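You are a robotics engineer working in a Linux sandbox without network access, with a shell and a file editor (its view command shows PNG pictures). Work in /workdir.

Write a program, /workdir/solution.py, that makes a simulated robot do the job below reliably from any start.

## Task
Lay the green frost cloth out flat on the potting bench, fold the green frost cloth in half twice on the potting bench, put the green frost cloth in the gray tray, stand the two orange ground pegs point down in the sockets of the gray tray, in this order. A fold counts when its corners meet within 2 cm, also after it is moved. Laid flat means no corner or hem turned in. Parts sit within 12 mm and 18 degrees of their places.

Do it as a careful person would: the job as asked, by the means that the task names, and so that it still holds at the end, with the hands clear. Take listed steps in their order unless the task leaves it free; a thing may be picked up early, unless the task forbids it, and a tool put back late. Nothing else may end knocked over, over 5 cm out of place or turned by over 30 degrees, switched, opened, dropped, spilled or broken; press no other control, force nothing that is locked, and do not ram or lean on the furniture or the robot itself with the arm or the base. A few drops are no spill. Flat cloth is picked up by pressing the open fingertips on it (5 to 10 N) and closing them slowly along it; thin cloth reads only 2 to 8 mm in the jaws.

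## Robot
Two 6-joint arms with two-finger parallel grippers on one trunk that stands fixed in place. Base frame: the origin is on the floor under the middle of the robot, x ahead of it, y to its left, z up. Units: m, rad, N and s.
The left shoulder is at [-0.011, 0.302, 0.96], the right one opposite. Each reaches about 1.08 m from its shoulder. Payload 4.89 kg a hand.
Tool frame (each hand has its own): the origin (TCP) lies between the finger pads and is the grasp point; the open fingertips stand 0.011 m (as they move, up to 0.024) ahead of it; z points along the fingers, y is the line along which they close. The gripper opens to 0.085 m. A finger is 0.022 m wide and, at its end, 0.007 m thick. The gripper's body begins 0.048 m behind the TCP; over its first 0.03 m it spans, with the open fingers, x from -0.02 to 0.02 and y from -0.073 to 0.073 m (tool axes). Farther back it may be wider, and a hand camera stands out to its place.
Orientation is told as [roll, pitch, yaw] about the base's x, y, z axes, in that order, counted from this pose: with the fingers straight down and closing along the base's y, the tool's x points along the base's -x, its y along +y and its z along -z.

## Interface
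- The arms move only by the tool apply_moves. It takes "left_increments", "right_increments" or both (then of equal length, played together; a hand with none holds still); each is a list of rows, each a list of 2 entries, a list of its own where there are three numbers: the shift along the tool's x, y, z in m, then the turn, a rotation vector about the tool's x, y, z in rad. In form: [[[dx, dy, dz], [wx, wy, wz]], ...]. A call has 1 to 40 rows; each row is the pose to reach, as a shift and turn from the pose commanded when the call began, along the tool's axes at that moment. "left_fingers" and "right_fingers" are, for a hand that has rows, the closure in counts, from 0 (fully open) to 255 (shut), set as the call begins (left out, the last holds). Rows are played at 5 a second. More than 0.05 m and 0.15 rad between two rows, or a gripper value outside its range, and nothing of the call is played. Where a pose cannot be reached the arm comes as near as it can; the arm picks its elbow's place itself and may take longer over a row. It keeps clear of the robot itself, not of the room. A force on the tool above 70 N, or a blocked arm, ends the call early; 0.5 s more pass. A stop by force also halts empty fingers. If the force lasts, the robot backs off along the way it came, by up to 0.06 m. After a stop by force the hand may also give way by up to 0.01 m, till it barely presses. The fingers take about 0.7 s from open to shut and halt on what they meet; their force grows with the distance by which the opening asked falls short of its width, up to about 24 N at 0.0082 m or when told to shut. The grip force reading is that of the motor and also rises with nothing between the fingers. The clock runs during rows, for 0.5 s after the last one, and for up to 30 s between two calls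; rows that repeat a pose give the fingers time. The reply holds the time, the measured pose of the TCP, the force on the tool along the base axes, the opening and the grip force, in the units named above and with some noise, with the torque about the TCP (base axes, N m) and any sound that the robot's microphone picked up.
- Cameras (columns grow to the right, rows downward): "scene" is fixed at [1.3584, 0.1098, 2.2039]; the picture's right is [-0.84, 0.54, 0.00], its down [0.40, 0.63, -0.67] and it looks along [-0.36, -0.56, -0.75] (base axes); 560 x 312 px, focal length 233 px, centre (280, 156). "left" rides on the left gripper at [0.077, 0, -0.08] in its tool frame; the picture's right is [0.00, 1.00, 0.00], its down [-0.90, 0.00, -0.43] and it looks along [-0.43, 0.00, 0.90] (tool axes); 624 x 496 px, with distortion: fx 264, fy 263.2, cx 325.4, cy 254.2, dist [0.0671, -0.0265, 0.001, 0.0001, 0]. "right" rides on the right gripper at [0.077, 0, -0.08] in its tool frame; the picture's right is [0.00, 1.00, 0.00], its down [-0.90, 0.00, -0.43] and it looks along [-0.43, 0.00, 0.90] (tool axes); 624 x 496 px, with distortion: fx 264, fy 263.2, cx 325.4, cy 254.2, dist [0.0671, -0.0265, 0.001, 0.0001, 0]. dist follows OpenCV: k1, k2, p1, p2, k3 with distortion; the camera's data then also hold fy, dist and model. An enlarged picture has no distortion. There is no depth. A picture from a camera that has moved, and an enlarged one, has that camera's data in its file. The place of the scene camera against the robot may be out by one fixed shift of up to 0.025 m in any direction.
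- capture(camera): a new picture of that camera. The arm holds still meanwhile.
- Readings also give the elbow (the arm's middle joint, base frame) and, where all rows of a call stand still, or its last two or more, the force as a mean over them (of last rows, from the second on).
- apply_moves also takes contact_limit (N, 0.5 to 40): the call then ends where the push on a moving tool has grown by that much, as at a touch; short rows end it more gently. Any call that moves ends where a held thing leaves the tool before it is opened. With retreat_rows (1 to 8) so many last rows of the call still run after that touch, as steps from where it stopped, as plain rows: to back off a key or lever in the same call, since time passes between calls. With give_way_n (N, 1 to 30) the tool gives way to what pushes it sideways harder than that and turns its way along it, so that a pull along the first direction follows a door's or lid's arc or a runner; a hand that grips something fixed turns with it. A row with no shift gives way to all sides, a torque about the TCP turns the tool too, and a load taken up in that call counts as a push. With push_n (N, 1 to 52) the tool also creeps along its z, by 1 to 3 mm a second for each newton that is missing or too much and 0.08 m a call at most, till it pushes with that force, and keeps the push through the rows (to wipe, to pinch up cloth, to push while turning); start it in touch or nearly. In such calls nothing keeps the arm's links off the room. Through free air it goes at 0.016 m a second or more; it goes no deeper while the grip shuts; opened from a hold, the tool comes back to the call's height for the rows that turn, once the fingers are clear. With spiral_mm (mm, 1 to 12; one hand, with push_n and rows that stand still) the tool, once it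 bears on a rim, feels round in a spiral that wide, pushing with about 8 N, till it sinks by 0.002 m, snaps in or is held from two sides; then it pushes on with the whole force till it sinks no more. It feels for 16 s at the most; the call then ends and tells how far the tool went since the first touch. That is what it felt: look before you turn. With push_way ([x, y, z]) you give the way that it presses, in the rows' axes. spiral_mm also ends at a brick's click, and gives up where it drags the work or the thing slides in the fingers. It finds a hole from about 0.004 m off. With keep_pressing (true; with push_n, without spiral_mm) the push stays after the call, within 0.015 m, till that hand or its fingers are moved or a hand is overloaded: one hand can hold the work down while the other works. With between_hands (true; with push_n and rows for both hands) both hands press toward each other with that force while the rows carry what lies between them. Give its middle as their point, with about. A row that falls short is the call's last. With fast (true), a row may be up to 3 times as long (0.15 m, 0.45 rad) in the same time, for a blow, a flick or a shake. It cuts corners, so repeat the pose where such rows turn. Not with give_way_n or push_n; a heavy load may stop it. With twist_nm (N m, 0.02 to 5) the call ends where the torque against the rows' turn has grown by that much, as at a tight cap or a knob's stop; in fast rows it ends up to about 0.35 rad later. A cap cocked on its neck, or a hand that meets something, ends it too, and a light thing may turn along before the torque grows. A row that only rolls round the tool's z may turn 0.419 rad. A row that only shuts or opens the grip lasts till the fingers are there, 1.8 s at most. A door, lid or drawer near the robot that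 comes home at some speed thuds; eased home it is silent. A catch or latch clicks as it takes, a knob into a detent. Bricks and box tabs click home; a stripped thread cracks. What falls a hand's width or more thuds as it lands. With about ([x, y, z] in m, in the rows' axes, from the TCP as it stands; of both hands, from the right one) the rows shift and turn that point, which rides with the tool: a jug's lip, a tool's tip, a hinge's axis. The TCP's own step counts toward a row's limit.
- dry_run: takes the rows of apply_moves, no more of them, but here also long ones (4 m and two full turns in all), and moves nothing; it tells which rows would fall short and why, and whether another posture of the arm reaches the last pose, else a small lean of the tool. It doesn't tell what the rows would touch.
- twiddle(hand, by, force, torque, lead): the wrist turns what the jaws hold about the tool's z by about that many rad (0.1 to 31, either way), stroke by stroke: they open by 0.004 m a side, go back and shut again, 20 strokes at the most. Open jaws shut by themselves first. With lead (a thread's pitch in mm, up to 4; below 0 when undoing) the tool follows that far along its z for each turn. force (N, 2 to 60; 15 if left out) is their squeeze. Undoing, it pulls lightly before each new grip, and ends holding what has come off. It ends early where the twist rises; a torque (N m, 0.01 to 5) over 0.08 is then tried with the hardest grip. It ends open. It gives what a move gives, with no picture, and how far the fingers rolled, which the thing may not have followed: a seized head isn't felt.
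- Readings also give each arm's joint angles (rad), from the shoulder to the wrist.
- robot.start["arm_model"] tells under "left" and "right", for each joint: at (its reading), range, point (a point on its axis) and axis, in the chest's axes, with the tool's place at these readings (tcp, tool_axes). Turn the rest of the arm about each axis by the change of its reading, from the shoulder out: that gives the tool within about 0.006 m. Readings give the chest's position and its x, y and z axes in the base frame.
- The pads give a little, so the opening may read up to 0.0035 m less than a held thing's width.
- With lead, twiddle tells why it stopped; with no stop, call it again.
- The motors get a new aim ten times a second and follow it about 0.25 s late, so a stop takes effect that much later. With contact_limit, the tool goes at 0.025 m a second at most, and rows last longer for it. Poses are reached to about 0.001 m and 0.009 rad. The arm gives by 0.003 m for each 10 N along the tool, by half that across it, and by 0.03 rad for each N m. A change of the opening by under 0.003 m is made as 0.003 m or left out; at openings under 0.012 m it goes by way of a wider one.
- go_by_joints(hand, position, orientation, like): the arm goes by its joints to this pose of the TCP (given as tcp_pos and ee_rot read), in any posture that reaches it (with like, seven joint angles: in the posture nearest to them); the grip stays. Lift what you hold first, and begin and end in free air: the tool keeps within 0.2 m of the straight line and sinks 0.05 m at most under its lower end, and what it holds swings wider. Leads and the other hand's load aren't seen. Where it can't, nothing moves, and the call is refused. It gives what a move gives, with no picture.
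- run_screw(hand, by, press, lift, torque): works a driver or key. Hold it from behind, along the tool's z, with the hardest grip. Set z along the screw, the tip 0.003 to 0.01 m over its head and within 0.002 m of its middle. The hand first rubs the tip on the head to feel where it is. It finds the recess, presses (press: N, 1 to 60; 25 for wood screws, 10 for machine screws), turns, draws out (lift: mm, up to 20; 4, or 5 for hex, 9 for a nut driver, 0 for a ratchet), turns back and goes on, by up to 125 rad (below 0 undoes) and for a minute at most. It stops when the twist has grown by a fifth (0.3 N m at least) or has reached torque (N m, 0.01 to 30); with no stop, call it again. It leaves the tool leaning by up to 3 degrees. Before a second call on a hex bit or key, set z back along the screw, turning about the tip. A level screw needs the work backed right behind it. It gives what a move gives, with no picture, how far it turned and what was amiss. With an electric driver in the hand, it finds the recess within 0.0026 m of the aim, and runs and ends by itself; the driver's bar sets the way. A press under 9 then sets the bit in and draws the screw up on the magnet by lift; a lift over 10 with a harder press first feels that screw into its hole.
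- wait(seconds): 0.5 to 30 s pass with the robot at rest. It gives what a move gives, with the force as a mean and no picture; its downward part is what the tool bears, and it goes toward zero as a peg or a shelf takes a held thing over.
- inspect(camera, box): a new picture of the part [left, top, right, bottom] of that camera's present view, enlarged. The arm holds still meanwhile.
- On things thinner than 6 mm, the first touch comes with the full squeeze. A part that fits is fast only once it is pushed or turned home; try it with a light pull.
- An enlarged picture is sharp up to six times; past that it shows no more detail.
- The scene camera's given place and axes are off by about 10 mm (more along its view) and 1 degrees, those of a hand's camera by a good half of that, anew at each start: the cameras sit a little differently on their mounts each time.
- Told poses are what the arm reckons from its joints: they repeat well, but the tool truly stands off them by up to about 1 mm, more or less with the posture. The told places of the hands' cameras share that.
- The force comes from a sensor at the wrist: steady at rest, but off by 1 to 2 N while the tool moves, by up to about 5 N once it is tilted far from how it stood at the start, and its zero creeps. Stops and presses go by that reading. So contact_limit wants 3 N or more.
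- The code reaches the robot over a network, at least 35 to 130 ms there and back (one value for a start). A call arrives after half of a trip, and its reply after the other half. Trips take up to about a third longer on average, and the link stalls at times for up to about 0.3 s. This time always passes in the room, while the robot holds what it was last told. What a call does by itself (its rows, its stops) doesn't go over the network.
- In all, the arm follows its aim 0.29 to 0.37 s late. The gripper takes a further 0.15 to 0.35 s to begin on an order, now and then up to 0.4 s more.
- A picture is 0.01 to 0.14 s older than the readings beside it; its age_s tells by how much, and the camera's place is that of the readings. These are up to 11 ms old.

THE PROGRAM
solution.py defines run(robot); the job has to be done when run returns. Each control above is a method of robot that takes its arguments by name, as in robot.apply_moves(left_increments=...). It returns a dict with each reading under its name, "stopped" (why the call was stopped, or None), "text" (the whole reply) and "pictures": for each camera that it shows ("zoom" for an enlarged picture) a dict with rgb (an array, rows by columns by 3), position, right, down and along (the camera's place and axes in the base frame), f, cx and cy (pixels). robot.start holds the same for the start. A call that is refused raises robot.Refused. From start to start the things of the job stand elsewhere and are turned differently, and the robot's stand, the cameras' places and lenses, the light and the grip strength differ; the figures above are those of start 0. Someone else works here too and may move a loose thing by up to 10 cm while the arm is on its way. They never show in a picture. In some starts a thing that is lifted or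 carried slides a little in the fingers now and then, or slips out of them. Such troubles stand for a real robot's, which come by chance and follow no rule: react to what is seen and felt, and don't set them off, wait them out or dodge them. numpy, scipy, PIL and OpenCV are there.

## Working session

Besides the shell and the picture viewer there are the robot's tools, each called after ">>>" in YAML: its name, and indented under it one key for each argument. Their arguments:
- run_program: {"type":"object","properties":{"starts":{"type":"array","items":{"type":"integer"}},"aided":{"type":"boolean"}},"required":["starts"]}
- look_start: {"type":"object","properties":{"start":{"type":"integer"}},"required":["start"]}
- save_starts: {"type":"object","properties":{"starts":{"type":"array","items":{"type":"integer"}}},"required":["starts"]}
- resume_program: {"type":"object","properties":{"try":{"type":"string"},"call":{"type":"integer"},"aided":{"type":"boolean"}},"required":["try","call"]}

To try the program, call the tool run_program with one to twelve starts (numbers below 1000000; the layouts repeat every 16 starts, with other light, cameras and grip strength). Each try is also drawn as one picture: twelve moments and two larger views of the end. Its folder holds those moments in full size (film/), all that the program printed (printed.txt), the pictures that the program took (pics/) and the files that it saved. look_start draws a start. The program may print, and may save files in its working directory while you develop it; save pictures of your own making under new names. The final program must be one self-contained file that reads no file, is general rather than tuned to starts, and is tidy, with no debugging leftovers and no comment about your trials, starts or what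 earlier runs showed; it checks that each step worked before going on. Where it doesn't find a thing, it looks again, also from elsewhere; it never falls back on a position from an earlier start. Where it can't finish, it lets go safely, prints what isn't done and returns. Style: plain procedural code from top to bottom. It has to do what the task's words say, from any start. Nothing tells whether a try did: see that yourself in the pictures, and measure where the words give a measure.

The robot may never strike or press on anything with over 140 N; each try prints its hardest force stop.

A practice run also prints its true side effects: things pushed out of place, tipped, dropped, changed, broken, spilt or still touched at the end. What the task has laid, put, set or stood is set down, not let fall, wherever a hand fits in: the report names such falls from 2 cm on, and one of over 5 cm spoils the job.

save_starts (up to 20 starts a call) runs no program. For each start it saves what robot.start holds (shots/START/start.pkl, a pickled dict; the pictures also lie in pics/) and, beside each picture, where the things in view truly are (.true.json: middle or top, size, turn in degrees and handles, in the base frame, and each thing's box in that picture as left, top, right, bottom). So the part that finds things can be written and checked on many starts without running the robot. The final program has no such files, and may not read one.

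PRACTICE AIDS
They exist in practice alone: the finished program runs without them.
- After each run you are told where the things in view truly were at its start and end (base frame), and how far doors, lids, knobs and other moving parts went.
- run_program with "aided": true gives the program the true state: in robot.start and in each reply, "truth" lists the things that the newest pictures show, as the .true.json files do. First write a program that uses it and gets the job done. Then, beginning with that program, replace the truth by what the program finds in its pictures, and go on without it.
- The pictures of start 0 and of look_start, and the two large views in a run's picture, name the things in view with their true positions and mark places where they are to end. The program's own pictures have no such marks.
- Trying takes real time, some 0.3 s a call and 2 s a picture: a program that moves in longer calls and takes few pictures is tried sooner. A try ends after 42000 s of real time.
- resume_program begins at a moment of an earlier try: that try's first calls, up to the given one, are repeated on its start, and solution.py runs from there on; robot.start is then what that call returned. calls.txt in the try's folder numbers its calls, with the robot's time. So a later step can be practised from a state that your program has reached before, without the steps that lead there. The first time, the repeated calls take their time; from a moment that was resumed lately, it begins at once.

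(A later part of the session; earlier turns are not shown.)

```bash
cd /workdir; cat dev/pegs.py dev/main.py dev/dbg.py dev/mk.sh dev/s.sh dev/v.sh dev/ed.py
```

```text
# -------------------------------------------------------------------- pegs

PEG = 0.096


def neck_of(peg):
    return peg.place - (PEG / 2 - 0.033) * peg.way


def peg_grip(hand, peg, height, slant=0.6, skew=0.0):
    """The pose that takes a lying peg just under its head, the fingers slanting toward its point."""
    bearing = bearing_to(hand, peg.place)
    yaw = bearing + np.clip(wrap(heading(-peg.way) + skew - bearing), -2.7, 2.7)
    return standing(neck_of(peg), height, 0.014, yaw, -slant, 0.0)


def draw_clear(hand, peg, tray):
    """If a peg lies too near the tray for the fingers, draw it away; True if so."""
    turn = np.array([along(tray.yaw), along(tray.yaw + np.pi / 2)])
    neck = turn @ (neck_of(peg) - tray.middle)
    away = neck - np.clip(neck, (-0.143, -0.122), (0.143, 0.122))
    lack = (0.07 if away[0] < 0 else 0.045) - np.linalg.norm(away)
    if lack < 0 or not away.any():
        return False
    way = unit(away) @ turn
    slide(hand, neck_of(peg), (lack + 0.014) * way, along(heading(way) + np.pi / 2), 0.035)
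    return True


def pick_peg(hand, peg, tray):
    """Look at a peg from close by and grip it; tells how it slants in the tool, or None."""
    above = eye_pose(hand, (*peg.place, 0.24), peg_grip(hand, peg, 0.0)[3], -0.25)
    move(**{hand: [lift(hand, 0.15), above]}, fingers=counts(0.036), settle=1)
    view = zoom(hand, peg.place, 0.08, 0.025, 0.0006)
    shown('peg', view)
    peg = min(pegs_in(view), key=lambda p: np.linalg.norm(p.place - peg.place), default=None)
    if peg is None or draw_clear(hand, peg, tray):
        return None
    stances = [(slant, skew) for skew in (0.0, 0.2, -0.2, 0.4, -0.4, 0.55, -0.55) for slant in (0.6, 0.5, 0.75)]
    stance = next((s for s in stances if within_reach(hand, peg_grip(hand, peg, 0.01, *s))
                   and can_go(hand, *(peg_grip(hand, peg, z, *s) for z in (0.09, 0.01)))), None)
    if stance is None:
        note('peg no stance', hand, peg.place.round(3), peg.way.round(2))
        return None
    move(**{hand: [peg_grip(hand, peg, z, *stance) for z in (0.09, 0.06)]})
    move(**{hand: [peg_grip(hand, peg, -0.01, *stance)]}, step=0.01, options={"contact_limit": 4})
    level = tool(hand)[0][2] - peg_grip(hand, peg, 0.0, *stance)[2]
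    rise(hand, [0.0025, 0.0025])
    if level < 0.021:
        grip([hand], 255)
    note('peg grip', hand, stance, peg.place.round(3), peg.way.round(2), 'level %.4f' % level, S.now[hand + "_opening"])
    held = 0.008 < S.now[hand + "_opening"] < 0.018
    rise(hand, [0.0] * 3 * (not held) + [0.01, 0.04, 0.08], **{hand + "_fingers": 255 if held else counts(0.036)})
    return stance[0] if holds(hand) else None


def peg_point(slant):
    """Where the point of a peg that is held at a slant is, in the tool's axes."""
    return np.array([-0.007, 0, 0.021]) + 0.071 * np.array([np.cos(slant), 0, np.sin(slant)])


def peg_upright(socket, height, yaw, slant):
    """The pose that has the held peg upright, its point at a height over a socket."""
    return (*(np.array([*socket, height]) - attitude(yaw, np.pi / 2 - slant) @ peg_point(slant)), yaw, np.pi / 2 - slant, 0.0)


def slant_seen(hand, slant):
    """The held peg's slant as the hand's camera shows it, which differs if it has slid round in the fingers."""
    place, axes = tool(hand)
    slants = np.arange(slant - 0.4, 1.7, 0.01)
    points = place + np.array([[peg_point(s) + [0, y, 0] for y in np.linspace(-0.003, 0.003, 7)] for s in slants]) @ axes.T
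    picture = snap(hand); keep('hand', picture['rgb'])
    rgb = cv2.remap(np.ascontiguousarray(picture["rgb"]), project(picture, S.fix[hand], points).astype(np.float32), None, cv2.INTER_LINEAR)
    orange = orange_of(SimpleNamespace(rgb=rgb, shown=1)).max(1)
    seen = slants[np.argmax(orange > max(0.45, (orange[:5].mean() + orange.max()) / 2))]
    note('slant', slant, seen)
    return seen - np.clip(seen - slant, -0.06, 0.06)


def seat_peg(hand, slant, socket):
    """Bring the held peg upright over a socket, lower it till it rests there and let it go."""
    yaws = np.arange(-3, 17) / 10
    spans = np.array([arm_span(hand, np.array(p[:3]), attitude(*p[3:]))[0] for p in (peg_upright(socket, 0.0, y, slant) for y in yaws)])
    yaw = yaws[np.argmin(np.abs(yaws) + 100 * np.maximum(0, np.abs(spans - 0.53) - 0.24))]
    move(**{hand: [lift(hand, 0.2), peg_upright(socket, RIM + 0.08, yaw, slant)]})
    for _ in range(3):
        move(**{hand: [peg_upright(socket, RIM + 0.03, yaw, slant)]}, settle=1)
        if not holds(hand):
            return
        slant = slant_seen(hand, slant)
        rings = [(merit - 3 * np.linalg.norm(place - socket), *place) for place, merit in rings_in(zoom(hand, socket, 0.06, RIM, 0.0006))
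                 if merit > 0.75]
        note('ring', yaw, rings and (np.array(max(rings)[1:]) - socket).round(4))
        socket = np.array(max(rings)[1:]) if rings else socket
        move(**{hand: [peg_upright(socket, RIM + 0.02, yaw, slant)]})
        move(**{hand: [peg_upright(socket, 0.0, yaw, slant)]}, step=0.01, options={"contact_limit": 4})
        place, axes = tool(hand)
        note('seated', (place + axes @ peg_point(slant)).round(4), S.now[hand + "_opening"])
        if (place + axes @ peg_point(slant))[2] < RIM - 0.025:
            break
    grip([hand], counts(0.045))
    move(**{hand: [(*(place - 0.05 * axes[:, 2]),), (None, None, 0.22, None, 0.3)]})


def look_at_kit(sockets, wide):
    """The sockets that are still empty, and the pegs that lie about."""
    park("right")
    middle = np.mean(sockets, axis=0)
    eye, half = ((middle[0] - 0.07, middle[1] - 0.1, 0.55), 0.45) if wide else ((middle[0] - 0.1, middle[1], 0.36), 0.24)
    move(left=[lift("left", 0.2), eye_pose("left", eye, 0.0, -0.1)], fingers=0, settle=1)
    picture = enlarged("left", middle, half, 0.025)
    heads = [orange_of(top_view(picture, S.fix["left"], socket, 0.016, 0.1, 0.001)) for socket in sockets]
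    view = top_view(picture, S.fix["left"], middle, half, 0.025, 0.001); shown('kit', view)
    note('heads', [(head > 0.5).mean().round(2) for head in heads])
    return [socket for socket, head in zip(sockets, heads) if (head > 0.5).mean() < 0.12], pegs_in(view)


def hands_for(peg):
    """The hands that may take a peg, the one that does so with more ease first."""
    def hardship(hand):
        poses = [peg_grip(hand, peg, height) for height in (0.0, 0.15)]
        return (max(arm_span(hand, np.array(pose[:3]), attitude(*pose[3:]))[0] for pose in poses) - 0.77
                + any(clearance({hand: pose, other(hand): parked(other(hand))}) < 0.2 for pose in poses))

    hands = sorted(HANDS, key=lambda hand: max(hardship(hand), 0))
    return hands[:1 + (hardship(hands[1]) < 0.06)]


def stand_pegs():
    park("right")
    tray, pegs, misses = find_tray(), True, 0
    for _ in range(14):
        empty, pegs = look_at_kit(tray.sockets, wide=not pegs)
        if not empty:
            return
        if pegs:
            peg = sorted(pegs, key=lambda p: -p.place[1])[misses // 4 % len(pegs)]
            hand = (hands_for(peg) * 2)[misses // 2 % 2]
            park(other(hand))
            slant = pick_peg(hand, peg, tray)
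            misses = 0 if slant else misses + 1
            if slant:
                seat_peg(hand, slant, empty[0])
    raise Unfinished("the pegs do not both stand in the sockets")


def run(robot):
    global PATIENCE
    boot(robot); PATIENCE = 800
    try:
        while S.now['time'] < PATIENCE - 60:
            line = lay_flat()
            boxed('FLAT', line)
            ok = first_fold(line) and second_fold() and into_tray()
            note('RESULT', ok)
            if ok:
                line = packet_in_tray()
                if S.now['time'] > 650:
                    stand_pegs(); note('PEGS'); return
                D.v2 = 1 - D.v2
                out_of_tray(S.stack)
    except Unfinished as e:
        note('UNFINISHED', e)


# ---- development hooks
import os, re, time, pickle
T0 = time.time(); D = SimpleNamespace(k=0, truth=None)
N = int((re.findall(r'start(\d+)', os.getcwd()) or ['7'])[-1])
np.set_printoptions(suppress=True, linewidth=200)
def note(*a):
    with open('log.txt', 'a') as f: print('%5.0f' % S.now['time'], *a, file=f)
_act = act
def act(name, **args):
    r = _act(name, **args)
    for x in r.get('truth') or []:
        if x['name'] == 'green frost cloth': D.truth = x
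    if r.get('stopped') and 'as much as was asked' not in r['stopped']: note('  STOP', r['stopped'][:110])
    D.text = r.get('text', '')
    return r
_move = move
def move(*a, **k):
    ok = _move(*a, **k)
    if not ok and not S.now['stopped']: note('  SHORT', {h: (tool(h)[0].round(2), np.array(k[h][-1])) for h in HANDS if h in k}, [l for l in D.text.split('\n') if 'row' in l or 'reach' in l][:2])
    return ok
def ks():
    return np.array([to_bench(p) for p in D.truth['own_corners']])
def truth(tag=''):
    if D.truth: note(tag, 'open', D.truth['lies_open'], str((ks()*1000).round().astype(int).tolist()).replace(' ', ''))
def keep(tag, rgb):
    D.k += 1; cv2.imwrite('%02d_%s.jpg' % (D.k, tag), rgb[..., ::-1], [cv2.IMWRITE_JPEG_QUALITY, 90])
def shown(tag, view, line=None, marks=()):
    im = view.rgb.copy(); c = lambda p: tuple(((np.array(p[:2])-view.corner)/view.cell).round().astype(int))
    if D.truth:
        for i, q in enumerate(ks()): cv2.circle(im, c(q), 7, (255, 255, 0), 2)
    for q in marks: cv2.drawMarker(im, c(q), (255, 0, 0), cv2.MARKER_CROSS, 16, 2)
    if tag.startswith('over'): im = im[40:-40, 20:-110]; truth(tag)
    keep(tag, im.transpose(1, 0, 2)[::-1, ::-1].copy())
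def scene(tag, z=0.15, half=0.42):
    c = S.robot.start['pictures'].get('scene') or S.robot.capture(camera='scene')['pictures']['scene']
    d = S.origin + S.axes @ [-0.08, -0.42, z] - c['position']; Dz = d @ c['along']
    u = c['cx'] + c['f']*(d @ c['right'])/Dz; v = c['cy'] + c['f']*(d @ c['down'])/Dz; s = c['f']*half/Dz
    keep(tag, act('inspect', camera='scene', box=[int(max(0, u-1.1*s)), int(max(0, v-s)), int(min(560, u+1.1*s)), int(min(312, v+s))])['pictures']['zoom']['rgb']); truth(tag)
def boot(robot, fresh=False):
    """survey once per start number, cached for resumed runs"""
    f = '/workdir/dev/cal/%d.pkl' % N
    if os.path.exists(f) and not fresh:
        c = pickle.load(open(f, 'rb')); S.robot = robot; S.now = robot.start if 'left_tcp_pos' in robot.start else robot.wait(seconds=0.5)
        S.lens, S.fix, S.mount = c['lens'], c['fix'], c['mount']; set_frame(c['origin'], c['yaw']); S.brink = c.get('brink') or -0.2845
    else:
        if 'left' not in robot.start.get('pictures', {}):
            robot.start['pictures'] = {h: robot.capture(camera=h)['pictures'][h] for h in HANDS + ('scene',)}
        wake(robot); survey(); cache()
def cache():
    note('frame', S.origin.round(4), np.degrees(heading(S.axes[:, 0])).round(2))
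    os.makedirs('/workdir/dev/cal', exist_ok=True)
    pickle.dump(dict(brink=S.brink, lens=S.lens, fix=S.fix, mount=S.mount, origin=S.origin, yaw=heading(S.axes[:, 0])), open('/workdir/dev/cal/%d.pkl' % N, 'wb'))
def exp():
    n = int(open('/workdir/dev/exp.txt').read()); open('/workdir/dev/exp.txt', 'w').write(str(n+1)); return n
def tips(hand, i=None):
    act('inspect', camera=hand, box=[255, 265, 395, 376])
    K = ks() - tool(hand)[0]; near = np.argsort(np.linalg.norm(K, axis=1))[:2]
    note(hand, 'open', S.now[hand+'_opening'], {int(i): (K[i]*1000).round().astype(int).tolist() for i in near if np.linalg.norm(K[i]) < 0.08})
def scene2(tag, p, half):
    c = S.scenecam = getattr(S, 'scenecam', None) or S.robot.start['pictures'].get('scene') or S.robot.capture(camera='scene')['pictures']['scene']
    d = S.origin + S.axes @ p - c['position']; Dz = d @ c['along']
    u = c['cx'] + c['f']*(d @ c['right'])/Dz; v = c['cy'] + c['f']*(d @ c['down'])/Dz; s = c['f']*half/Dz
    keep(tag, act('inspect', camera='scene', box=[int(max(0, u-s)), int(max(0, v-s)), int(min(560, u+s)), int(min(312, v+s))])['pictures']['zoom']['rgb']); truth(tag)
def near(hand):
    if not D.truth: return ''
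    K = np.linalg.norm(ks() - tool(hand)[0], axis=1); return 'k%d %.0f' % (K.argmin(), K.min()*1000)
def pairs(tag):
    if not D.truth: return
    K = ks(); note(tag, 'K', str((K*1000).round().astype(int).tolist()).replace(' ', ''), 'd', (np.linalg.norm(K-np.roll(K, -1, 0), axis=1)*1000).round())
def look(hand, p, half=0.06, tag='z', h=0.17, z=0.002):
    move(**{hand: [lift(hand, 0.12), eye_pose(hand, (p[0], p[1], h), 0.0, -0.2)]}, fingers=0, settle=1)
    v = zoom(hand, p[:2], half, z, cell=half / 150); shown(tag, v); return v
def spread_of(tag):
    if not D.truth: return
    K = ks(); note(tag, 'K', str((K*1000).round().astype(int).tolist()).replace(' ', ''), 'max3 %.0f max2 %.0f' % (cdist(K, K).max()*1000, cdist(K[:, :2], K[:, :2]).max()*1000))
def inhand(hand):
    if not D.truth: return ''
    p, a = tool(hand); K = (ks() - tips_of(hand)) @ a * 1000
    return ' '.join('k%d(%.0f,%.0f,%.0f)' % (i, *k) for i, k in enumerate(K) if np.linalg.norm(k) < 70)
def oblique(hand, p, sy, tag, z=0.005, h=0.2):
    move(**{hand: [lift(hand, 0.14), eye_pose(hand, (p[0] - 0.04, p[1] + sy * 0.12, h), 0.0, -0.1)]}, step=SWIFT, fingers=0, settle=1)
    v = zoom(hand, p[:2], 0.06, z, cell=0.0004); keep(tag, v.rgb.transpose(1, 0, 2)[::-1, ::-1].copy())
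    pickle.dump(dict(rgb=v.rgb, shown=v.shown, corner=v.corner, cell=v.cell, K=ks() if D.truth else None, eye=(p[0] - 0.04, p[1] + sy * 0.12, h)), open('%02d_%s.pkl' % (D.k, tag), 'wb'))
def boxed(tag, line):
    c = four_corners(line); b = np.array([k.tip for k in c])
    note(tag, 'box', str((b * 1000).round().astype(int).tolist()).replace(' ', ''), 'sides', (np.linalg.norm(b - np.roll(b, -1, 0), axis=1) * 1000).round(), 'gaps', [round(k.gap * 1000) for k in c], 'dent %.0f' % (dent_of(line) * 1000), 'area %.3f' % (area_of(line) / SHORT / LONG))
    return b
def dump(tag, view, **more):
    pickle.dump(dict(rgb=view.rgb, shown=view.shown, corner=view.corner, cell=view.cell, K=ks() if D.truth else None, **{k: vars(v) for k, v in more.items()}), open('%02d_%s.pkl' % (D.k, tag), 'wb'))
D.v2 = N % 2
#!/bin/sh
cd /workdir; cat dev/core.py dev/dbg.py $(for x in "$@"; do echo dev/$x.py; done) > solution.py; python3 -m py_compile solution.py
#!/bin/sh
# s.sh RUN starts... : one-line story per start
r=$1; shift; for s in "$@"; do echo "== $s"; grep -E "${P:-gather|pinch|span|STOP|slide|area|turn out|FLAT|F1|F2|tray|UNFIN|PEGS|SHORT|no stance}" /workdir/runs/${r}_start$s/log.txt | grep -vE "${X:-zzzz}" | sed -E 's/np.float64//g; s/array//g; s/ +/ /g; s/gather /g/; s/pinch //; s/ \[[-0-9, ]*\] 0\./ 0./; s/STOP stopped in row [0-9]+ //; s/the held thing left.*/lost/; s/the force on the tool.*/FORCE/; s/left/L/g; s/right/R/g; s/0\.00/./g; s/span (0\.[0-9]+).*/SPAN \1/; s/slide .*/slide/; s/turn out .*/plough/; s/, /,/g; s/ 0\.0[0-9]+ / /; s/area 0/A/; s/box [^ ]* //; s/SHORT.*row [0-9]+: (.{25}).*/SHORT \1/' | cut -c1-${W:-110} | tr -d '\n' | sed -E 's/ ([0-9]+) ([A-Za-z(])/;\1 \2/g'; echo; done
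#!/bin/sh
# v.sh RUNGLOB pattern cols height : equal-height montage
cd /workdir; python3 - "$@" <<'P'
import sys, glob, re, os, cv2, numpy as np
run, pat, cols, H = sys.argv[1], sys.argv[2], int(sys.argv[3]), int(sys.argv[4])
ds = sorted(glob.glob('runs/%s_start*' % run), key=lambda d: (d[:8], int(re.search(r'start(\d+)', d).group(1))))
if len(sys.argv) > 5: ds = [d for d in ds if re.search(r'start(\d+)', d).group(1) in sys.argv[5].split(',')]
rows = []
for d in ds:
    ims = []
    for f in sorted(glob.glob(d+'/*.jpg')):
        if re.search(pat, os.path.basename(f)):
            im = cv2.imread(f); im = cv2.resize(im, (im.shape[1]*H//im.shape[0], H), interpolation=cv2.INTER_AREA)
            cv2.putText(im, d[5:8]+'/'+f.split('_start')[1][:-4], (3, 13), 0, 0.42, (0, 255, 255), 1); ims.append(im)
    rows.append(ims)
if cols < 0: rows = [sum(rows, [])]; cols = -cols
rows = [np.hstack(r[i:i+cols]) for r in rows for i in range(0, len(r), cols)]
W = max(r.shape[1] for r in rows)
out = np.vstack([np.pad(r, ((0, 0), (0, W-r.shape[1]), (0, 0))) for r in rows]); cv2.imwrite('dev/m.png', out); print(out.shape)
P
def path(f): return f if '/' in f else '/workdir/dev/%s.py' % f
def sub(f, a, b):
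    s = open(path(f)).read(); assert s.count(a) == 1, (f, s.count(a), a[:60]); open(path(f), 'w').write(s.replace(a, b))
def cut(f, start, end, new):
    s = open(path(f)).read(); i = s.index(start); j = s.index(end, i) if end else len(s); open(path(f), 'w').write(s[:i] + new + s[j:])
```

```bash
cd /workdir; ls runs/089_start27 | head -80 | tr '\n' ' '; echo; grep -nE "STOP|peg|PEGS|heads|ring|seated|slant|brink|fix|SHORT" runs/089_start27/log.txt | cut -c1-200; head -30 runs/089_start27/calls.txt | cut -c1-220
```

```text
01_over.jpg 02_close.jpg 03_tail.jpg 04_tail.jpg 05_tail.jpg 06_tail.jpg 07_tail.jpg 08_tail.jpg 09_tail.jpg 10_tail.jpg 11_tail.jpg 12_tail.jpg 13_close.jpg 14_hang.jpg 15_over.jpg 16_close.jpg 17_close.jpg 18_hang.jpg 19_away.jpg 20_over.jpg 21_close.jpg 22_tail.jpg 23_tail.jpg 24_tail.jpg 25_tail.jpg 26_tail.jpg 27_close.jpg 28_hang.jpg 29_over.jpg 30_over.jpg 31_close.jpg 32_tail.jpg 33_tail.jpg 34_tail.jpg 35_tail.jpg 36_tail.jpg 37_tail.jpg 38_tail.jpg 39_tail.jpg 40_close.jpg 41_close.jpg 42_hang.jpg 43_over.jpg 44_close.jpg 45_hang.jpg 46_away.jpg 47_over.jpg 48_close.jpg 49_close.jpg 50_hang.jpg 51_away.jpg 52_over.jpg 53_over.jpg 54_hang.jpg 55_over.jpg 56_close.jpg 57_close.jpg 58_hang.jpg 59_low.jpg 60_low.jpg 61_rel.jpg 62_over.jpg 63_close.jpg 64_hung.jpg 65_tray.jpg 65_tray.pkl 66_kit.jpg 67_peg.jpg 68_kit.jpg 69_peg.jpg 70_kit.jpg 71_peg.jpg 72_kit.jpg 73_peg.jpg 74_kit.jpg 75_peg.jpg 76_hand.jpg 77_kit.jpg 78_peg.jpg 79_kit.jpg 
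1:    8   STOP stopped in row 5 (left hand): the force on the tool passed its limit at 70 N (the readings are from after the 
2:   24 fix left [ 0.3 -4.8 10.5  2.  -1.1  5.1] 299
3:   24 fix right [  3.9  10.3  -2.9   7.2 -12.1   2.4] 462
4:   35 brink -0.2853 [-1.5, 0.0, -0.1]
76:  763   SHORT {'left': (array([-0.16,  0.12,  0.28]), array([-0.30310789,  0.54016112,  0.36      ,  0.        ,  0.        ,  0.        ]))} ["left hand out of reach, approached as far as the arm 
89:  812 heads [np.float64(0.0), np.float64(0.0)]
90:  823 peg grip left (0.6, -0.55) [-0.227  0.068] [-0. -1.] level 0.0188 0.0
91:  829 heads [np.float64(0.0), np.float64(0.0)]
93:  845 heads [np.float64(0.0), np.float64(0.0)]
94:  850   SHORT {'left': (array([-0.23,  0.07,  0.19]), array([-0.25429104,  0.12339358,  0.14290711,  3.1347765 , -0.25      ,  0.        ]))} ["left hand out of reach, approached as far as the arm 
95:  854 heads [np.float64(0.0), np.float64(0.0)]
96:  864 peg grip left (0.6, -0.55) [-0.227  0.044] [-0. -1.] level 0.0261 0.036
97:  868 heads [np.float64(0.0), np.float64(0.0)]
98:  880 peg grip left (0.6, 0.0) [-0.226 -0.068] [0. 1.] level 0.0123 0.0109
99:  889 slant 0.6 0.6100000000000003
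100:  889 ring 1.5 [0.0024 0.003 ]
101:  894 seated [-0.1546  0.0627  0.0159] 0.0109
102:  902 heads [np.float64(0.62), np.float64(0.0)]
103:  908   STOP stopped in row 7 (left hand): the force on the tool passed its limit at 95 N (the readings are from after the 
104:  910 peg grip left (0.6, -0.55) [-0.226  0.044] [-0. -1.] level 0.0773 0.0364
105:  915 heads [np.float64(0.61), np.float64(0.0)]
106:  921   STOP stopped in row 7 (left hand): the force on the tool passed its limit at 123 N (the readings are from after the
107:  923 peg grip left (0.6, -0.55) [-0.226  0.044] [-0. -1.] level 0.0772 0.0367
108:  928 heads [np.float64(0.63), np.float64(0.0)]
109:  934   STOP stopped in row 7 (left hand): the force on the tool passed its limit at 126 N (the readings are from after the
110:  936 peg grip left (0.6, -0.55) [-0.226  0.044] [-0.01 -1.  ] level 0.0772 0.036
111:  941 heads [np.float64(0.62), np.float64(0.0)]
112:  948   STOP stopped in row 7 (left hand): the force on the tool passed its limit at 111 N (the readings are from after the
113:  950 peg grip left (0.6, -0.55) [-0.226  0.044] [-0. -1.] level 0.0771 0.036
114:  954 heads [np.float64(0.63), np.float64(0.0)]
115:  961   SHORT {'left': (array([-0.22,  0.07,  0.1 ]), array([-0.21908847,  0.07070484,  0.08601557,  1.0191277 , -0.6       ,  0.        ]))} []
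116:  963 peg grip left (0.6, -0.55) [-0.226  0.044] [-0. -1.] level 0.0728 0.0367
117:  968 heads [np.float64(0.63), np.float64(0.0)]
118:  974   STOP stopped in row 7 (left hand): the force on the tool passed its limit at 151 N (the readings are from after the
119:  976 peg grip left (0.6, -0.55) [-0.226  0.044] [-0. -1.] level 0.0771 0.0367
120:  981 heads [np.float64(0.63), np.float64(0.0)]
121:  987   STOP stopped in row 7 (left hand): the force on the tool passed its limit at 91 N (the readings are from after the 
122:  989 peg grip left (0.6, -0.55) [-0.226  0.044] [-0. -1.] level 0.0768 0.0367
123:  994 heads [np.float64(0.63), np.float64(0.0)]
124: 1000   STOP stopped in row 7 (left hand): the force on the tool passed its limit at 71 N (the readings are from after the 
125: 1002 peg grip left (0.6, -0.55) [-0.227  0.044] [-0.01 -1.  ] level 0.0771 0.0367
126: 1007 heads [np.float64(0.62), np.float64(0.0)]
127: 1013   STOP stopped in row 7 (left hand): the force on the tool passed its limit at 148 N (the readings are from after the
128: 1015 peg grip left (0.6, -0.55) [-0.226  0.044] [-0. -1.] level 0.0773 0.0367
129: 1017 UNFINISHED the pegs do not both stand in the sockets
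1 2.1 s apply_moves
2 2.2 s capture
3 6.0 s apply_moves
4 8.3 s apply_moves
5 10.2 s apply_moves
6 13.0 s apply_moves
7 13.0 s capture
8 13.1 s capture
9 16.1 s apply_moves
10 16.1 s capture
11 16.2 s capture
12 18.7 s apply_moves
13 18.8 s capture
14 18.9 s capture
15 21.6 s apply_moves
16 21.6 s capture
17 21.7 s capture
18 24.5 s apply_moves
19 24.5 s capture
20 24.6 s capture
21 28.2 s apply_moves
22 28.2 s inspect
23 30.3 s apply_moves
24 34.2 s apply_moves
25 35.4 s apply_moves
26 37.1 s apply_moves
27 40.8 s apply_moves
28 43.2 s apply_moves
29 43.2 s inspect
30 45.4 s apply_moves
```

```bash
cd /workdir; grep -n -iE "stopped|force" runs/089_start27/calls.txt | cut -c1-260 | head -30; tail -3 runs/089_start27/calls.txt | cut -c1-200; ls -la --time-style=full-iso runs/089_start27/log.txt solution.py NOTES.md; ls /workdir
```

```text
572 1014.3 s apply_moves
573 1015.4 s apply_moves
574 1017.4 s apply_moves
-rw-r--r-- 1 agent agent 19139 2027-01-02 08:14:39.650889099 +0000 NOTES.md
-rw-r--r-- 1 agent agent  9674 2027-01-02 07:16:30.797843043 +0000 runs/089_start27/log.txt
-rw-r--r-- 1 agent agent 80486 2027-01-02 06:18:23.846594871 +0000 solution.py
NOTES.md
__pycache__
dev
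old
pics
runs
shots
solution.py
start0
```

```bash
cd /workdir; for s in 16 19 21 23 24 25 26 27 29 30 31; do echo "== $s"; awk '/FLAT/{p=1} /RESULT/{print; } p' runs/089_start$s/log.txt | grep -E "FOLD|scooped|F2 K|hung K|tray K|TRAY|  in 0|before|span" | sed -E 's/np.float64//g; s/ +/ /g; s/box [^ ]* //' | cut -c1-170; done
```

```text
== 16
 421 FOLD sides [181. 452. 185. 457.] gaps [7, 1, 4, 5] dent 7 area 0.486
 426 before K [[-303,-213,-16],[-308,-217,-2],[-282,-665,3],[-283,-665,1]] d [ 15. 449. 2. 453.]
 438 scooped 0.0025 k0(7,0,-18) k1(10,-1,-19)
 453 span 0.143 [(0.0025, 'k0(5,0,-18) k1(12,-1,-19)'), (0.0017, '')]
 480 FOLD sides [221. 193. 212. 183.] gaps [0, 5, 1, 13] dent 13 area 0.248
 480 F2 K [[-304,-254,-2],[-301,-248,0],[-308,-287,-9],[-297,-251,-8]] max3 41 max2 40
 492 before K [[-304,-254,-2],[-301,-248,0],[-308,-287,-9],[-297,-251,-8]] d [ 7. 41. 38. 10.]
 505 scooped 0.0031 k0(0,-1,-26) k1(-3,1,-20) k2(26,15,11) k3(-3,1,-13)
 512 hung K [[116,-110,390],[121,-106,387],[180,-115,102],[124,-105,381]] max3 295 max2 64
 512 in 0.0031 k0(0,-0,-26) k1(-4,1,-20) k3(-3,2,-14)
 532 tray K [[-103,90,23],[-100,92,22],[110,-117,39],[-105,83,18]] max3 297 max2 297
 532 TRAY sides [151. 295. 202. 209.] gaps [2, 3, 30, 30] dent 35 area 0.213
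 730 span 0.530 [(0.002, 'k2 37', 10), (0.0039, 'k0 54', 1)] [-0.4, 2.6, -0.3]
 768 span 0.433 [(0.002, 'k2 36', -155), (0.0028, 'k1 23', -91)] [0.4, 3.4, 0.7]
 830 span 0.430 [(0.002, 'k3 27', 90), (0.002, 'k0 14', -91)] [0.5, 3.9, 0.9]
== 19
 326 FOLD sides [184. 449. 190. 462.] gaps [11, 4, 2, 2] dent 10 area 0.488
 331 before K [[-288,-673,1],[-286,-670,3],[-306,-217,-9],[-290,-222,-19]] d [ 4. 454. 20. 451.]
 346 scooped 0.0028 k2(4,-0,-24) k3(1,1,4)
 362 span 0.149 V2 [(0.0028, 'k2(8,-1,-24) k3(-1,1,4)'), (0.0021, '')]
 390 FOLD sides [231. 190. 226. 193.] gaps [9, 3, 3, 1] dent 7 area 0.255
 390 F2 K [[-301,-270,-13],[-301,-269,-10],[-306,-266,-5],[-294,-285,18]] max3 35 max2 22
 399 before K [[-301,-270,-13],[-301,-269,-10],[-306,-266,-5],[-294,-285,18]] d [ 3. 8. 32. 35.]
 415 scooped 0.0044 k0(-1,1,-13) k1(-2,1,-16) k2(-2,-1,-25) k3(-1,-2,-15)
 423 hung K [[127,-106,380],[126,-105,383],[122,-105,391],[127,-107,382]] max3 12 max2 5
 423 in 0.0039 k0(-2,1,-14) k1(-3,1,-17) k2(-2,-1,-26) k3(-1,-1,-15)
 437 tray K [[-106,92,18],[-108,90,19],[-109,94,21],[-96,82,36]] max3 23 max2 18
 437 TRAY sides [229. 189. 224. 170.] gaps [6, 2, 2, 6] dent 9 area 0.243
 608 span 0.240 [(0.0023, 'k1 35', 0), (0.0023, 'k3 152', 0)] [0.3, 3.7, -0.6]
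 659 span 0.317 [(0.0023, 'k1 35', -162), (0.0028, 'k0 41', -90)] [2.1, 2.0, -1.4]
 719 span 0.484 [(0.0021, 'k2 6', 0), (0.0028, 'k0 38', 0)] [0.1, 3.7, -0.3]
 754 span 0.340 [(0.0021, 'k2 6', -162), (0.0037, 'k1 27', -90)] [1.8, 2.5, -1.5]
== 21
 682 FOLD sides [187. 456. 186. 464.] gaps [12, 4, 2, 3] dent 10 area 0.494
 688 before K [[-287,-671,8],[-288,-664,6],[-304,-210,-13],[-303,-220,-12]] d [ 7. 455. 10. 451.]
 703 scooped 0.0025 k2(3,1,-18) k3(8,-1,-18)
 720 span 0.150 V2 [(0.0025, 'k2(3,0,-18) k3(11,-1,-19)'), (0.0025, '')]
 750 FOLD sides [232. 190. 230. 191.] gaps [5, 2, 4, 8] dent 6 area 0.259
 750 F2 K [[-305,-277,-8],[-300,-274,-4],[-306,-276,10],[-301,-271,11]] max3 20 max2 7
 760 before K [[-305,-277,-8],[-300,-274,-4],[-306,-276,10],[-301,-271,11]] d [ 7. 15. 7. 20.]
 775 scooped 0.0035 k0(4,1,-21) k1(-3,2,2) k2(1,-1,-22) k3(-8,-0,-21)
 782 hung K [[115,-111,378],[97,-82,84],[117,-109,381],[121,-101,383]] max3 301 max2 34
 782 in 0.0035 k0(4,0,-21) k2(1,-2,-22) k3(-8,-0,-21)
 797 tray K [[-103,91,19],[49,-53,19],[-98,90,24],[-94,97,26]] max3 210 max2 210
 797 TRAY sides [149. 242. 229. 179.] gaps [0, 30, 30, 1] dent 25 area 0.193
== 23
 328 FOLD sides [175. 450. 187. 460.] gaps [5, 1, 5, 0] dent 10 area 0.488
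 334 before K [[-306,-216,-11],[-309,-221,3],[-286,-670,7],[-286,-667,5]] d [ 15. 450. 4. 452.]
 349 scooped 0.0023 k0(3,1,-16) k1(4,-1,-18)
 391 span 0.136 V2 [(0.0023, 'k0(1,0,-17) k1(6,-1,-19)'), (0.0029, '')]
 420 FOLD sides [230. 193. 238. 188.] gaps [7, 4, 4, 11] dent 10 area 0.257
 420 F2 K [[-308,-271,3],[-305,-264,-2],[-303,-268,-1],[-304,-271,-4]] max3 9 max2 8
 430 before K [[-308,-271,3],[-305,-264,-2],[-303,-268,-1],[-304,-271,-4]] d [9. 5. 4. 8.]
 444 scooped 0.0036 k0(2,-1,-22) k1(-3,-0,-25) k2(-4,1,-17) k3(-1,2,2)
 452 hung K [[125,-113,391],[126,-108,395],[128,-107,388],[131,-111,369]] max3 27 max2 7
 452 in 0.0036 k0(2,-1,-21) k1(-3,0,-25) k2(-4,1,-18) k3(-1,2,1)
 467 tray K [[-103,91,24],[-108,96,20],[-103,96,19],[-101,97,18]] max3 9 max2 7
 467 TRAY sides [232. 189. 226. 185.] gaps [6, 2, 2, 1] dent 4 area 0.252
 634 span 0.581 [(0.0016, 'k0 26', 0), (0.0023, 'k2 7', 0)] [0.4, 3.1, -0.2]
 678 span 0.408 [(0.0016, 'k0 25', -162), (0.002, 'k3 24', -90)] [0.3, 2.8, 3.3]
 764 span 0.408 [(0.0023, 'k1 13', 90), (0.002, 'k2 5', -90)] [0.7, 2.2, 2.6]
 844 FOLD sides [177. 451. 189. 458.] gaps [5, 3, 4, 6] dent 9 area 0.488
 850 before K [[-304,-214,-8],[-305,-219,-10],[-286,-668,1],[-280,-661,13]] d [ 5. 449. 15. 448.]
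 864 scooped 0.0023 k0(4,-1,-21) k1(2,-0,-6)
 881 span 0.150 [(0.0023, 'k0(5,0,-23) k1(1,0,-6)'), (0.0023, '')]
 910 FOLD sides [230. 191. 225. 193.] gaps [2, 4, 2, 6] dent 5 area 0.261
 910 F2 K [[-309,-274,3],[-298,-286,6],[-303,-288,-9],[-300,-279,3]] max3 19 max2 16
 919 before K [[-309,-274,3],[-298,-286,6],[-303,-288,-9],[-300,-279,3]] d [17. 16. 15. 10.]
 934 scooped 0.004 k0(-2,-0,-26) k1(-2,-1,-12) k2(5,1,-8) k3(-9,0,-13)
 942 hung K [[125,-105,395],[130,-106,382],[125,-111,378],[133,-101,383]] max3 18 max2 13
 942 in 0.0036 k0(-3,0,-26) k1(-3,-1,-12) k2(4,1,-9) k3(-9,-0,-12)
 957 tray K [[-103,94,26],[-91,82,25],[-103,85,18],[-95,90,23]] max3 17 max2 17
 957 TRAY sides [225. 189. 227. 191.] gaps [3, 3, 5, 0] dent 3 area 0.251
== 24
 395 FOLD sides [184. 451. 189. 461.] gaps [5, 1, 4, 2] dent 7 area 0.501
 400 before K [[-305,-215,-8],[-309,-221,3],[-289,-673,4],[-288,-668,2]] d [ 13. 453. 5. 454.]
 415 scooped 0.0024 k0(2,0,-15) k1(4,-1,-19)
 432 span 0.149 [(0.0024, 'k0(1,0,-14) k1(7,-1,-19)'), (0.0024, '')]
 460 FOLD sides [224. 193. 226. 186.] gaps [7, 2, 3, 9] dent 12 area 0.257
 460 F2 K [[-306,-265,-2],[-302,-258,-10],[-307,-284,-12],[-300,-260,-9]] max3 27 max2 26
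 468 before K [[-306,-265,-2],[-302,-258,-10],[-307,-284,-12],[-300,-260,-9]] d [11. 27. 25. 10.]
 483 scooped 0.0029 k0(3,-1,-17) k1(-4,0,-22) k2(18,14,4) k3(-1,1,0)
 490 hung K [[129,-112,384],[132,-106,390],[101,-123,352],[134,-108,369]] max3 51 max2 35
 490 in 0.0024 k0(3,-0,-16) k1(-4,0,-22) k2(31,18,11) k3(-2,1,-1)
 505 tray K [[-100,84,34],[-100,91,23],[-96,44,19],[-90,81,27]] max3 47 max2 47
 505 TRAY sides [234. 192. 221. 177.] gaps [9, 1, 0, 2] dent 6 area 0.249
 588 span 0.541 [(0.0019, 'k2 3', 0), (0.004, 'k0 61', 0)] [0.2, 2.7, 0.2]
 636 span 0.406 [(0.0019, 'k2 3', -162), (0.0016, 'k1 5', -90)] [1.9, 1.7, 0.6]
 722 span 0.330 [(0.0024, 'k3 98', 90), (0.0019, 'k0 3', -90)] [1.4, 1.9, 0.3]
 799 span 0.586 [(0.0016, 'k2 13', 0), (0.0035, 'k0 4', 0)] [-0.1, 3.2, -0.1]
 846 span 0.415 [(0.0016, 'k2 12', -162), (0.0016, 'k1 12', -90)] [1.6, 2.1, 0.9]
== 25
 488 FOLD sides [168. 455. 188. 457.] gaps [3, 6, 3, 3] dent 16 area 0.490
 493 before K [[-295,-212,-16],[-309,-213,-7],[-285,-665,5],[-288,-664,1]] d [ 17. 453. 5. 452.]
 508 scooped 0.0024 k0(-2,1,-16) k1(4,-0,-21)
 537 span 0.153 V2 [(0.0024, 'k0(-3,1,-16) k1(7,-0,-21)'), (0.0028, '')]
 564 FOLD sides [215. 188. 233. 188.] gaps [1, 2, 3, 7] dent 11 area 0.254
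 564 F2 K [[-313,-264,6],[-311,-252,-2],[-305,-258,-11],[-291,-253,-16]] max3 33 max2 24
 576 before K [[-313,-264,6],[-311,-252,-2],[-305,-258,-11],[-291,-253,-16]] d [15. 13. 15. 33.]
 590 scooped 0.004 k0(11,-1,-18) k1(3,-0,-25) k2(4,0,-18) k3(-10,1,-13)
 597 hung K [[125,-115,387],[130,-108,395],[129,-108,389],[138,-97,386]] max3 21 max2 21
 597 in 0.004 k0(12,-1,-16) k1(3,-1,-24) k2(5,0,-18) k3(-9,1,-14)
 616 tray K [[-106,86,28],[-111,97,24],[-111,93,20],[-104,103,18]] max3 20 max2 17
 738 span 0.399 [(0.0016, 'k1 30', 15), (0.0036, 'k3 145', 0)] [2.2, 2.4, 0.1]
 789 span 0.329 [(0.0016, 'k1 29', -149), (0.0024, 'k0 30', -90)] [1.3, 1.7, 0.3]
 844 span 0.497 [(0.0024, 'k2 27', 13), (0.0024, 'k0 42', 0)] [2.2, 2.7, 0.2]
 899 span 0.323 [(0.0024, 'k2 28', -149), (0.002, 'k3 74', -90)] [1.2, 2.2, 1.0]
== 26
 436 FOLD sides [168. 455. 189. 461.] gaps [2, 9, 5, 5] dent 14 area 0.494
 441 before K [[-286,-671,5],[-289,-669,2],[-305,-217,-8],[-303,-230,7]] d [ 5. 452. 20. 441.]
 455 scooped 0.0023 k2(1,-0,-9) k3(6,-1,-13)
 474 span 0.141 [(0.0023, 'k2(-2,-0,-8) k3(8,-1,-13)'), (0.0023, '')]
 501 FOLD sides [202. 194. 233. 217.] gaps [6, 1, 2, 11] dent 11 area 0.253
 501 F2 K [[-313,-307,-28],[-299,-273,-21],[-300,-258,-5],[-296,-256,-12]] max3 56 max2 54
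 509 before K [[-313,-307,-28],[-299,-273,-21],[-300,-258,-5],[-296,-256,-12]] d [37. 22. 8. 56.]
 523 scooped 0.0033 k0(46,17,8) k1(11,1,-14) k2(4,-2,-29) k3(-5,1,-23)
 530 hung K [[85,-122,357],[121,-115,384],[125,-110,398],[130,-102,395]] max3 62 max2 49
 530 in 0.0033 k0(42,28,6) k1(11,1,-15) k2(4,-0,-28) k3(-5,1,-25)
 544 tray K [[-120,28,19],[-114,78,19],[-112,88,22],[-110,92,19]] max3 65 max2 65
 544 TRAY sides [231. 197. 259. 263.] gaps [30, 5, 0, 30] dent 30 area 0.275
 617 span 0.383 [(0.0023, 'k1 6', 0), (0.004, 'k2 63', 0)] [-1.3, 2.6, 0.6]
 669 span 0.443 [(0.0023, 'k1 8', -162), (0.0026, 'k2 166', -90)] [0.7, 0.4, 0.2]
 718 span 0.421 [(0.002, 'k1 14', 90), (0.0023, 'k2 58', -90)] [1.5, 0.4, -0.4]
 815 span 0.429 [(0.0017, 'k0 14', 90), (0.0023, 'k3 25', -90)] [1.0, 0.2, -0.5]
== 27
 690 FOLD sides [167. 451. 185. 461.] gaps [4, 5, 1, 2] dent 21 area 0.485
 696 before K [[-306,-256,-6],[-296,-255,-19],[-290,-706,1],[-288,-707,7]] d [ 16. 452. 6. 452.]
 710 scooped 0.0024 k0(13,-1,-12) k1(-6,0,10)
 738 span 0.153 V2 [(0.0024, 'k0(13,1,-15) k1(-6,2,11)'), (0.0024, '')]
 765 FOLD sides [210. 188. 226. 198.] gaps [0, 2, 3, 13] dent 18 area 0.249
 765 F2 K [[-312,-263,-12],[-308,-280,13],[-297,-299,-14],[-301,-283,-1]] max3 39 max2 39
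 773 before K [[-312,-263,-12],[-308,-280,13],[-297,-299,-14],[-301,-283,-1]] d [30. 35. 21. 25.]
 787 scooped 0.0024 k0(18,18,-11) k1(12,-1,-17) k2(8,1,34) k3(7,6,10)
 794 hung K [[108,-126,382],[127,-120,386],[-17,-134,17],[-19,-143,25]] max3 396 max2 148
 794 in 0.0024 k0(28,10,-13) k1(12,-1,-17)
 808 tray K [[-110,94,18],[-89,97,28],[-20,-137,15],[-20,-145,12]] max3 255 max2 255
 808 TRAY sides [194. 275. 265. 256.] gaps [13, 30, 7, 30] dent 87 area 0.289
== 29
 662 FOLD sides [182. 450. 190. 458.] gaps [7, 5, 6, 5] dent 10 area 0.489
 668 before K [[-285,-665,1],[-281,-657,3],[-305,-210,-10],[-304,-211,-12]] d [ 9. 448. 2. 455.]
 682 scooped 0.0024 k2(5,-1,-21) k3(5,0,-15)
 699 span 0.150 V2 [(0.0024, 'k2(8,0,-21) k3(3,-0,-15)'), (0.0024, '')]
 727 FOLD sides [230. 190. 203. 192.] gaps [8, 1, 2, 3] dent 5 area 0.247
 727 F2 K [[-299,-289,-5],[-296,-289,-2],[-310,-285,0],[-307,-291,3]] max3 15 max2 15
 736 before K [[-299,-289,-5],[-296,-289,-2],[-310,-285,0],[-307,-291,3]] d [ 4. 15. 7. 11.]
 752 scooped 0.004 k0(-1,1,-9) k1(-4,1,-9) k2(3,1,-21) k3(6,-1,-18)
 759 hung K [[128,-105,376],[132,-103,376],[120,-108,384],[121,-110,381]] max3 14 max2 12
 759 in 0.0036 k0(-2,1,-11) k1(-5,0,-9) k2(3,-0,-21) k3(5,-0,-18)
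 774 tray K [[-100,91,18],[-95,90,20],[-108,93,19],[-104,87,22]] max3 13 max2 13
 774 TRAY sides [199. 205. 232. 190.] gaps [9, 30, 6, 3] dent 26 area 0.229
== 30
 295 FOLD sides [175. 452. 187. 456.] gaps [2, 3, 5, 3] dent 12 area 0.489
 300 before K [[-301,-214,-14],[-307,-225,5],[-286,-668,3],[-290,-670,0]] d [ 23. 444. 5. 456.]
 315 scooped 0.0026 k0(1,1,-16) k1(4,0,-16)
 343 span 0.146 [(0.0026, 'k0(2,0,-15) k1(7,-1,-17)'), (0.0016, '')]
 371 FOLD sides [222. 189. 230. 187.] gaps [7, 2, 3, 18] dent 15 area 0.249
 371 F2 K [[-308,-261,-3],[-301,-252,-12],[-305,-290,-9],[-292,-255,-17]] max3 38 max2 38
 380 before K [[-308,-261,-3],[-301,-252,-12],[-305,-290,-9],[-292,-255,-17]] d [15. 38. 38. 22.]
 394 scooped 0.0032 k0(5,-1,-19) k1(-5,1,-23) k2(24,0,6) k3(-9,1,-11)
 402 hung K [[119,-110,383],[121,-101,389],[128,-135,343],[130,-99,381]] max3 58 max2 36
 402 in 0.0032 k0(4,-1,-19) k1(-6,0,-24) k2(33,1,20) k3(-9,1,-12)
 416 tray K [[-106,87,23],[-109,96,19],[-95,26,20],[-105,95,18]] max3 71 max2 71
 416 TRAY sides [223. 188. 242. 205.] gaps [2, 1, 2, 30] dent 20 area 0.256
 498 span 0.531 [(0.0016, 'k2 14', 0), (0.0019, 'k0 56', 0)] [-0.3, 2.7, -0.4]
 545 span 0.418 [(0.0016, 'k2 13', -162), (0.0016, 'k1 9', -90)] [0.4, 3.4, 0.7]
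 607 span 0.413 [(0.0026, 'k3 26', 90), (0.0019, 'k0 2', -90)] [0.3, 1.9, 0.6]
 678 FOLD sides [186. 453. 189. 461.] gaps [10, 3, 4, 3] dent 8 area 0.496
 684 before K [[-286,-674,1],[-285,-671,3],[-308,-218,-7],[-305,-227,-8]] d [ 4. 454. 10. 448.]
 700 scooped 0.0016 k2(5,-0,-19) k3(0,30,10)
 790 span 0.515 [(0.0029, 'k0 5', 0), (0.0019, 'k2 8', 0)] [-1.3, 2.4, -0.2]
 825 span 0.259 [(0.0029, 'k0 6', -162), (0.0019, 'k3 64', -90)] [0.1, 3.0, 0.2]
== 31
 680 FOLD sides [172. 451. 188. 460.] gaps [6, 5, 4, 6] dent 11 area 0.478
 685 before K [[-303,-215,-13],[-291,-218,-19],[-289,-668,1],[-283,-661,14]] d [ 14. 450. 16. 447.]
 699 scooped 0.0027 k0(8,0,-22) k1(3,2,3)
 715 span 0.147 V2 [(0.0027, 'k0(12,-1,-22) k1(3,1,3)'), (0.0025, '')]
 741 FOLD sides [238. 190. 225. 197.] gaps [9, 1, 1, 9] dent 8 area 0.262
 741 F2 K [[-304,-278,4],[-293,-293,18],[-298,-289,-1],[-300,-288,2]] max3 23 max2 19
 748 before K [[-304,-278,4],[-293,-293,18],[-298,-289,-1],[-300,-288,2]] d [23. 20. 4. 11.]
 762 scooped 0.0032 k0(-3,1,-20) k1(-2,-1,-15) k2(-0,19,4) k3(0,1,-8)
 770 hung K [[131,-106,393],[132,-106,386],[-11,-148,38],[129,-108,380]] max3 385 max2 149
 770 in 0.0032 k0(-3,-0,-21) k1(-3,-1,-14) k3(0,1,-8)
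 784 tray K [[-105,90,21],[-85,88,30],[-19,-168,1],[-100,80,18]] max3 273 max2 272
 784 TRAY sides [316. 134. 157. 304.] gaps [30, 6, 30, 17] dent 36 area 0.260
```

```bash
cd /workdir; dev/v.sh 089 '_tray' -4 400; ls -la --time-style=+%H:%M runs/089_start*/log.txt | awk '{print $6, $7}'; for s in 16 17 19 21 23 24 25 26 27 29 30 31; do tail -1 runs/089_start$s/calls.txt; done
```

```text
(1200, 1600, 3)
07:08 runs/089_start16/log.txt
07:22 runs/089_start17/log.txt
07:15 runs/089_start19/log.txt
07:13 runs/089_start21/log.txt
07:17 runs/089_start23/log.txt
07:14 runs/089_start24/log.txt
07:14 runs/089_start25/log.txt
07:15 runs/089_start26/log.txt
07:16 runs/089_start27/log.txt
07:10 runs/089_start29/log.txt
07:10 runs/089_start30/log.txt
07:11 runs/089_start31/log.txt
427 842.1 s apply_moves
477 925.2 s inspect
393 805.2 s apply_moves
437 875.0 s inspect
509 1022.2 s inspect
427 858.3 s apply_moves
443 899.0 s inspect
415 827.7 s apply_moves
574 1017.4 s apply_moves
446 845.5 s inspect
397 825.2 s inspect
464 845.4 s inspect
```

View /workdir/dev/m.png

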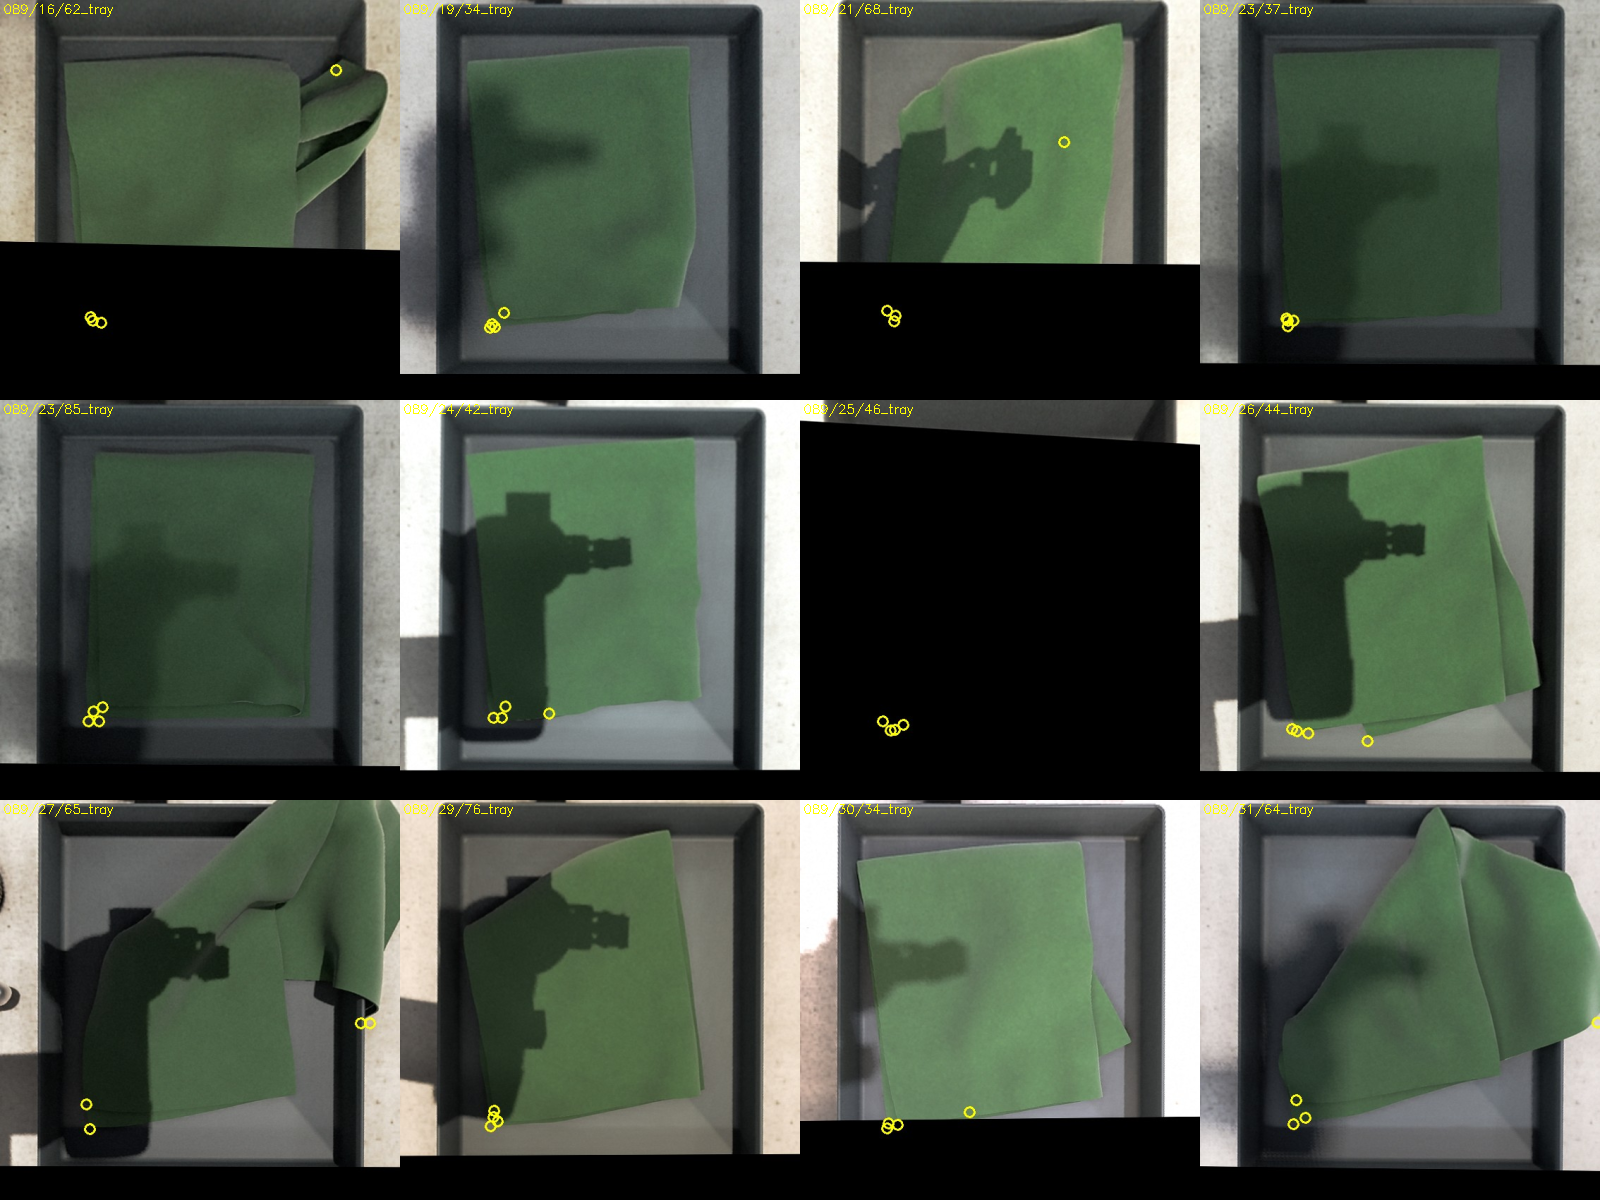

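>>> save_starts:
  starts: [0]

```text
shots/0: start.pkl, pics/000_scene.true.json, pics/000_right.true.json, pics/000_left.true.json
```

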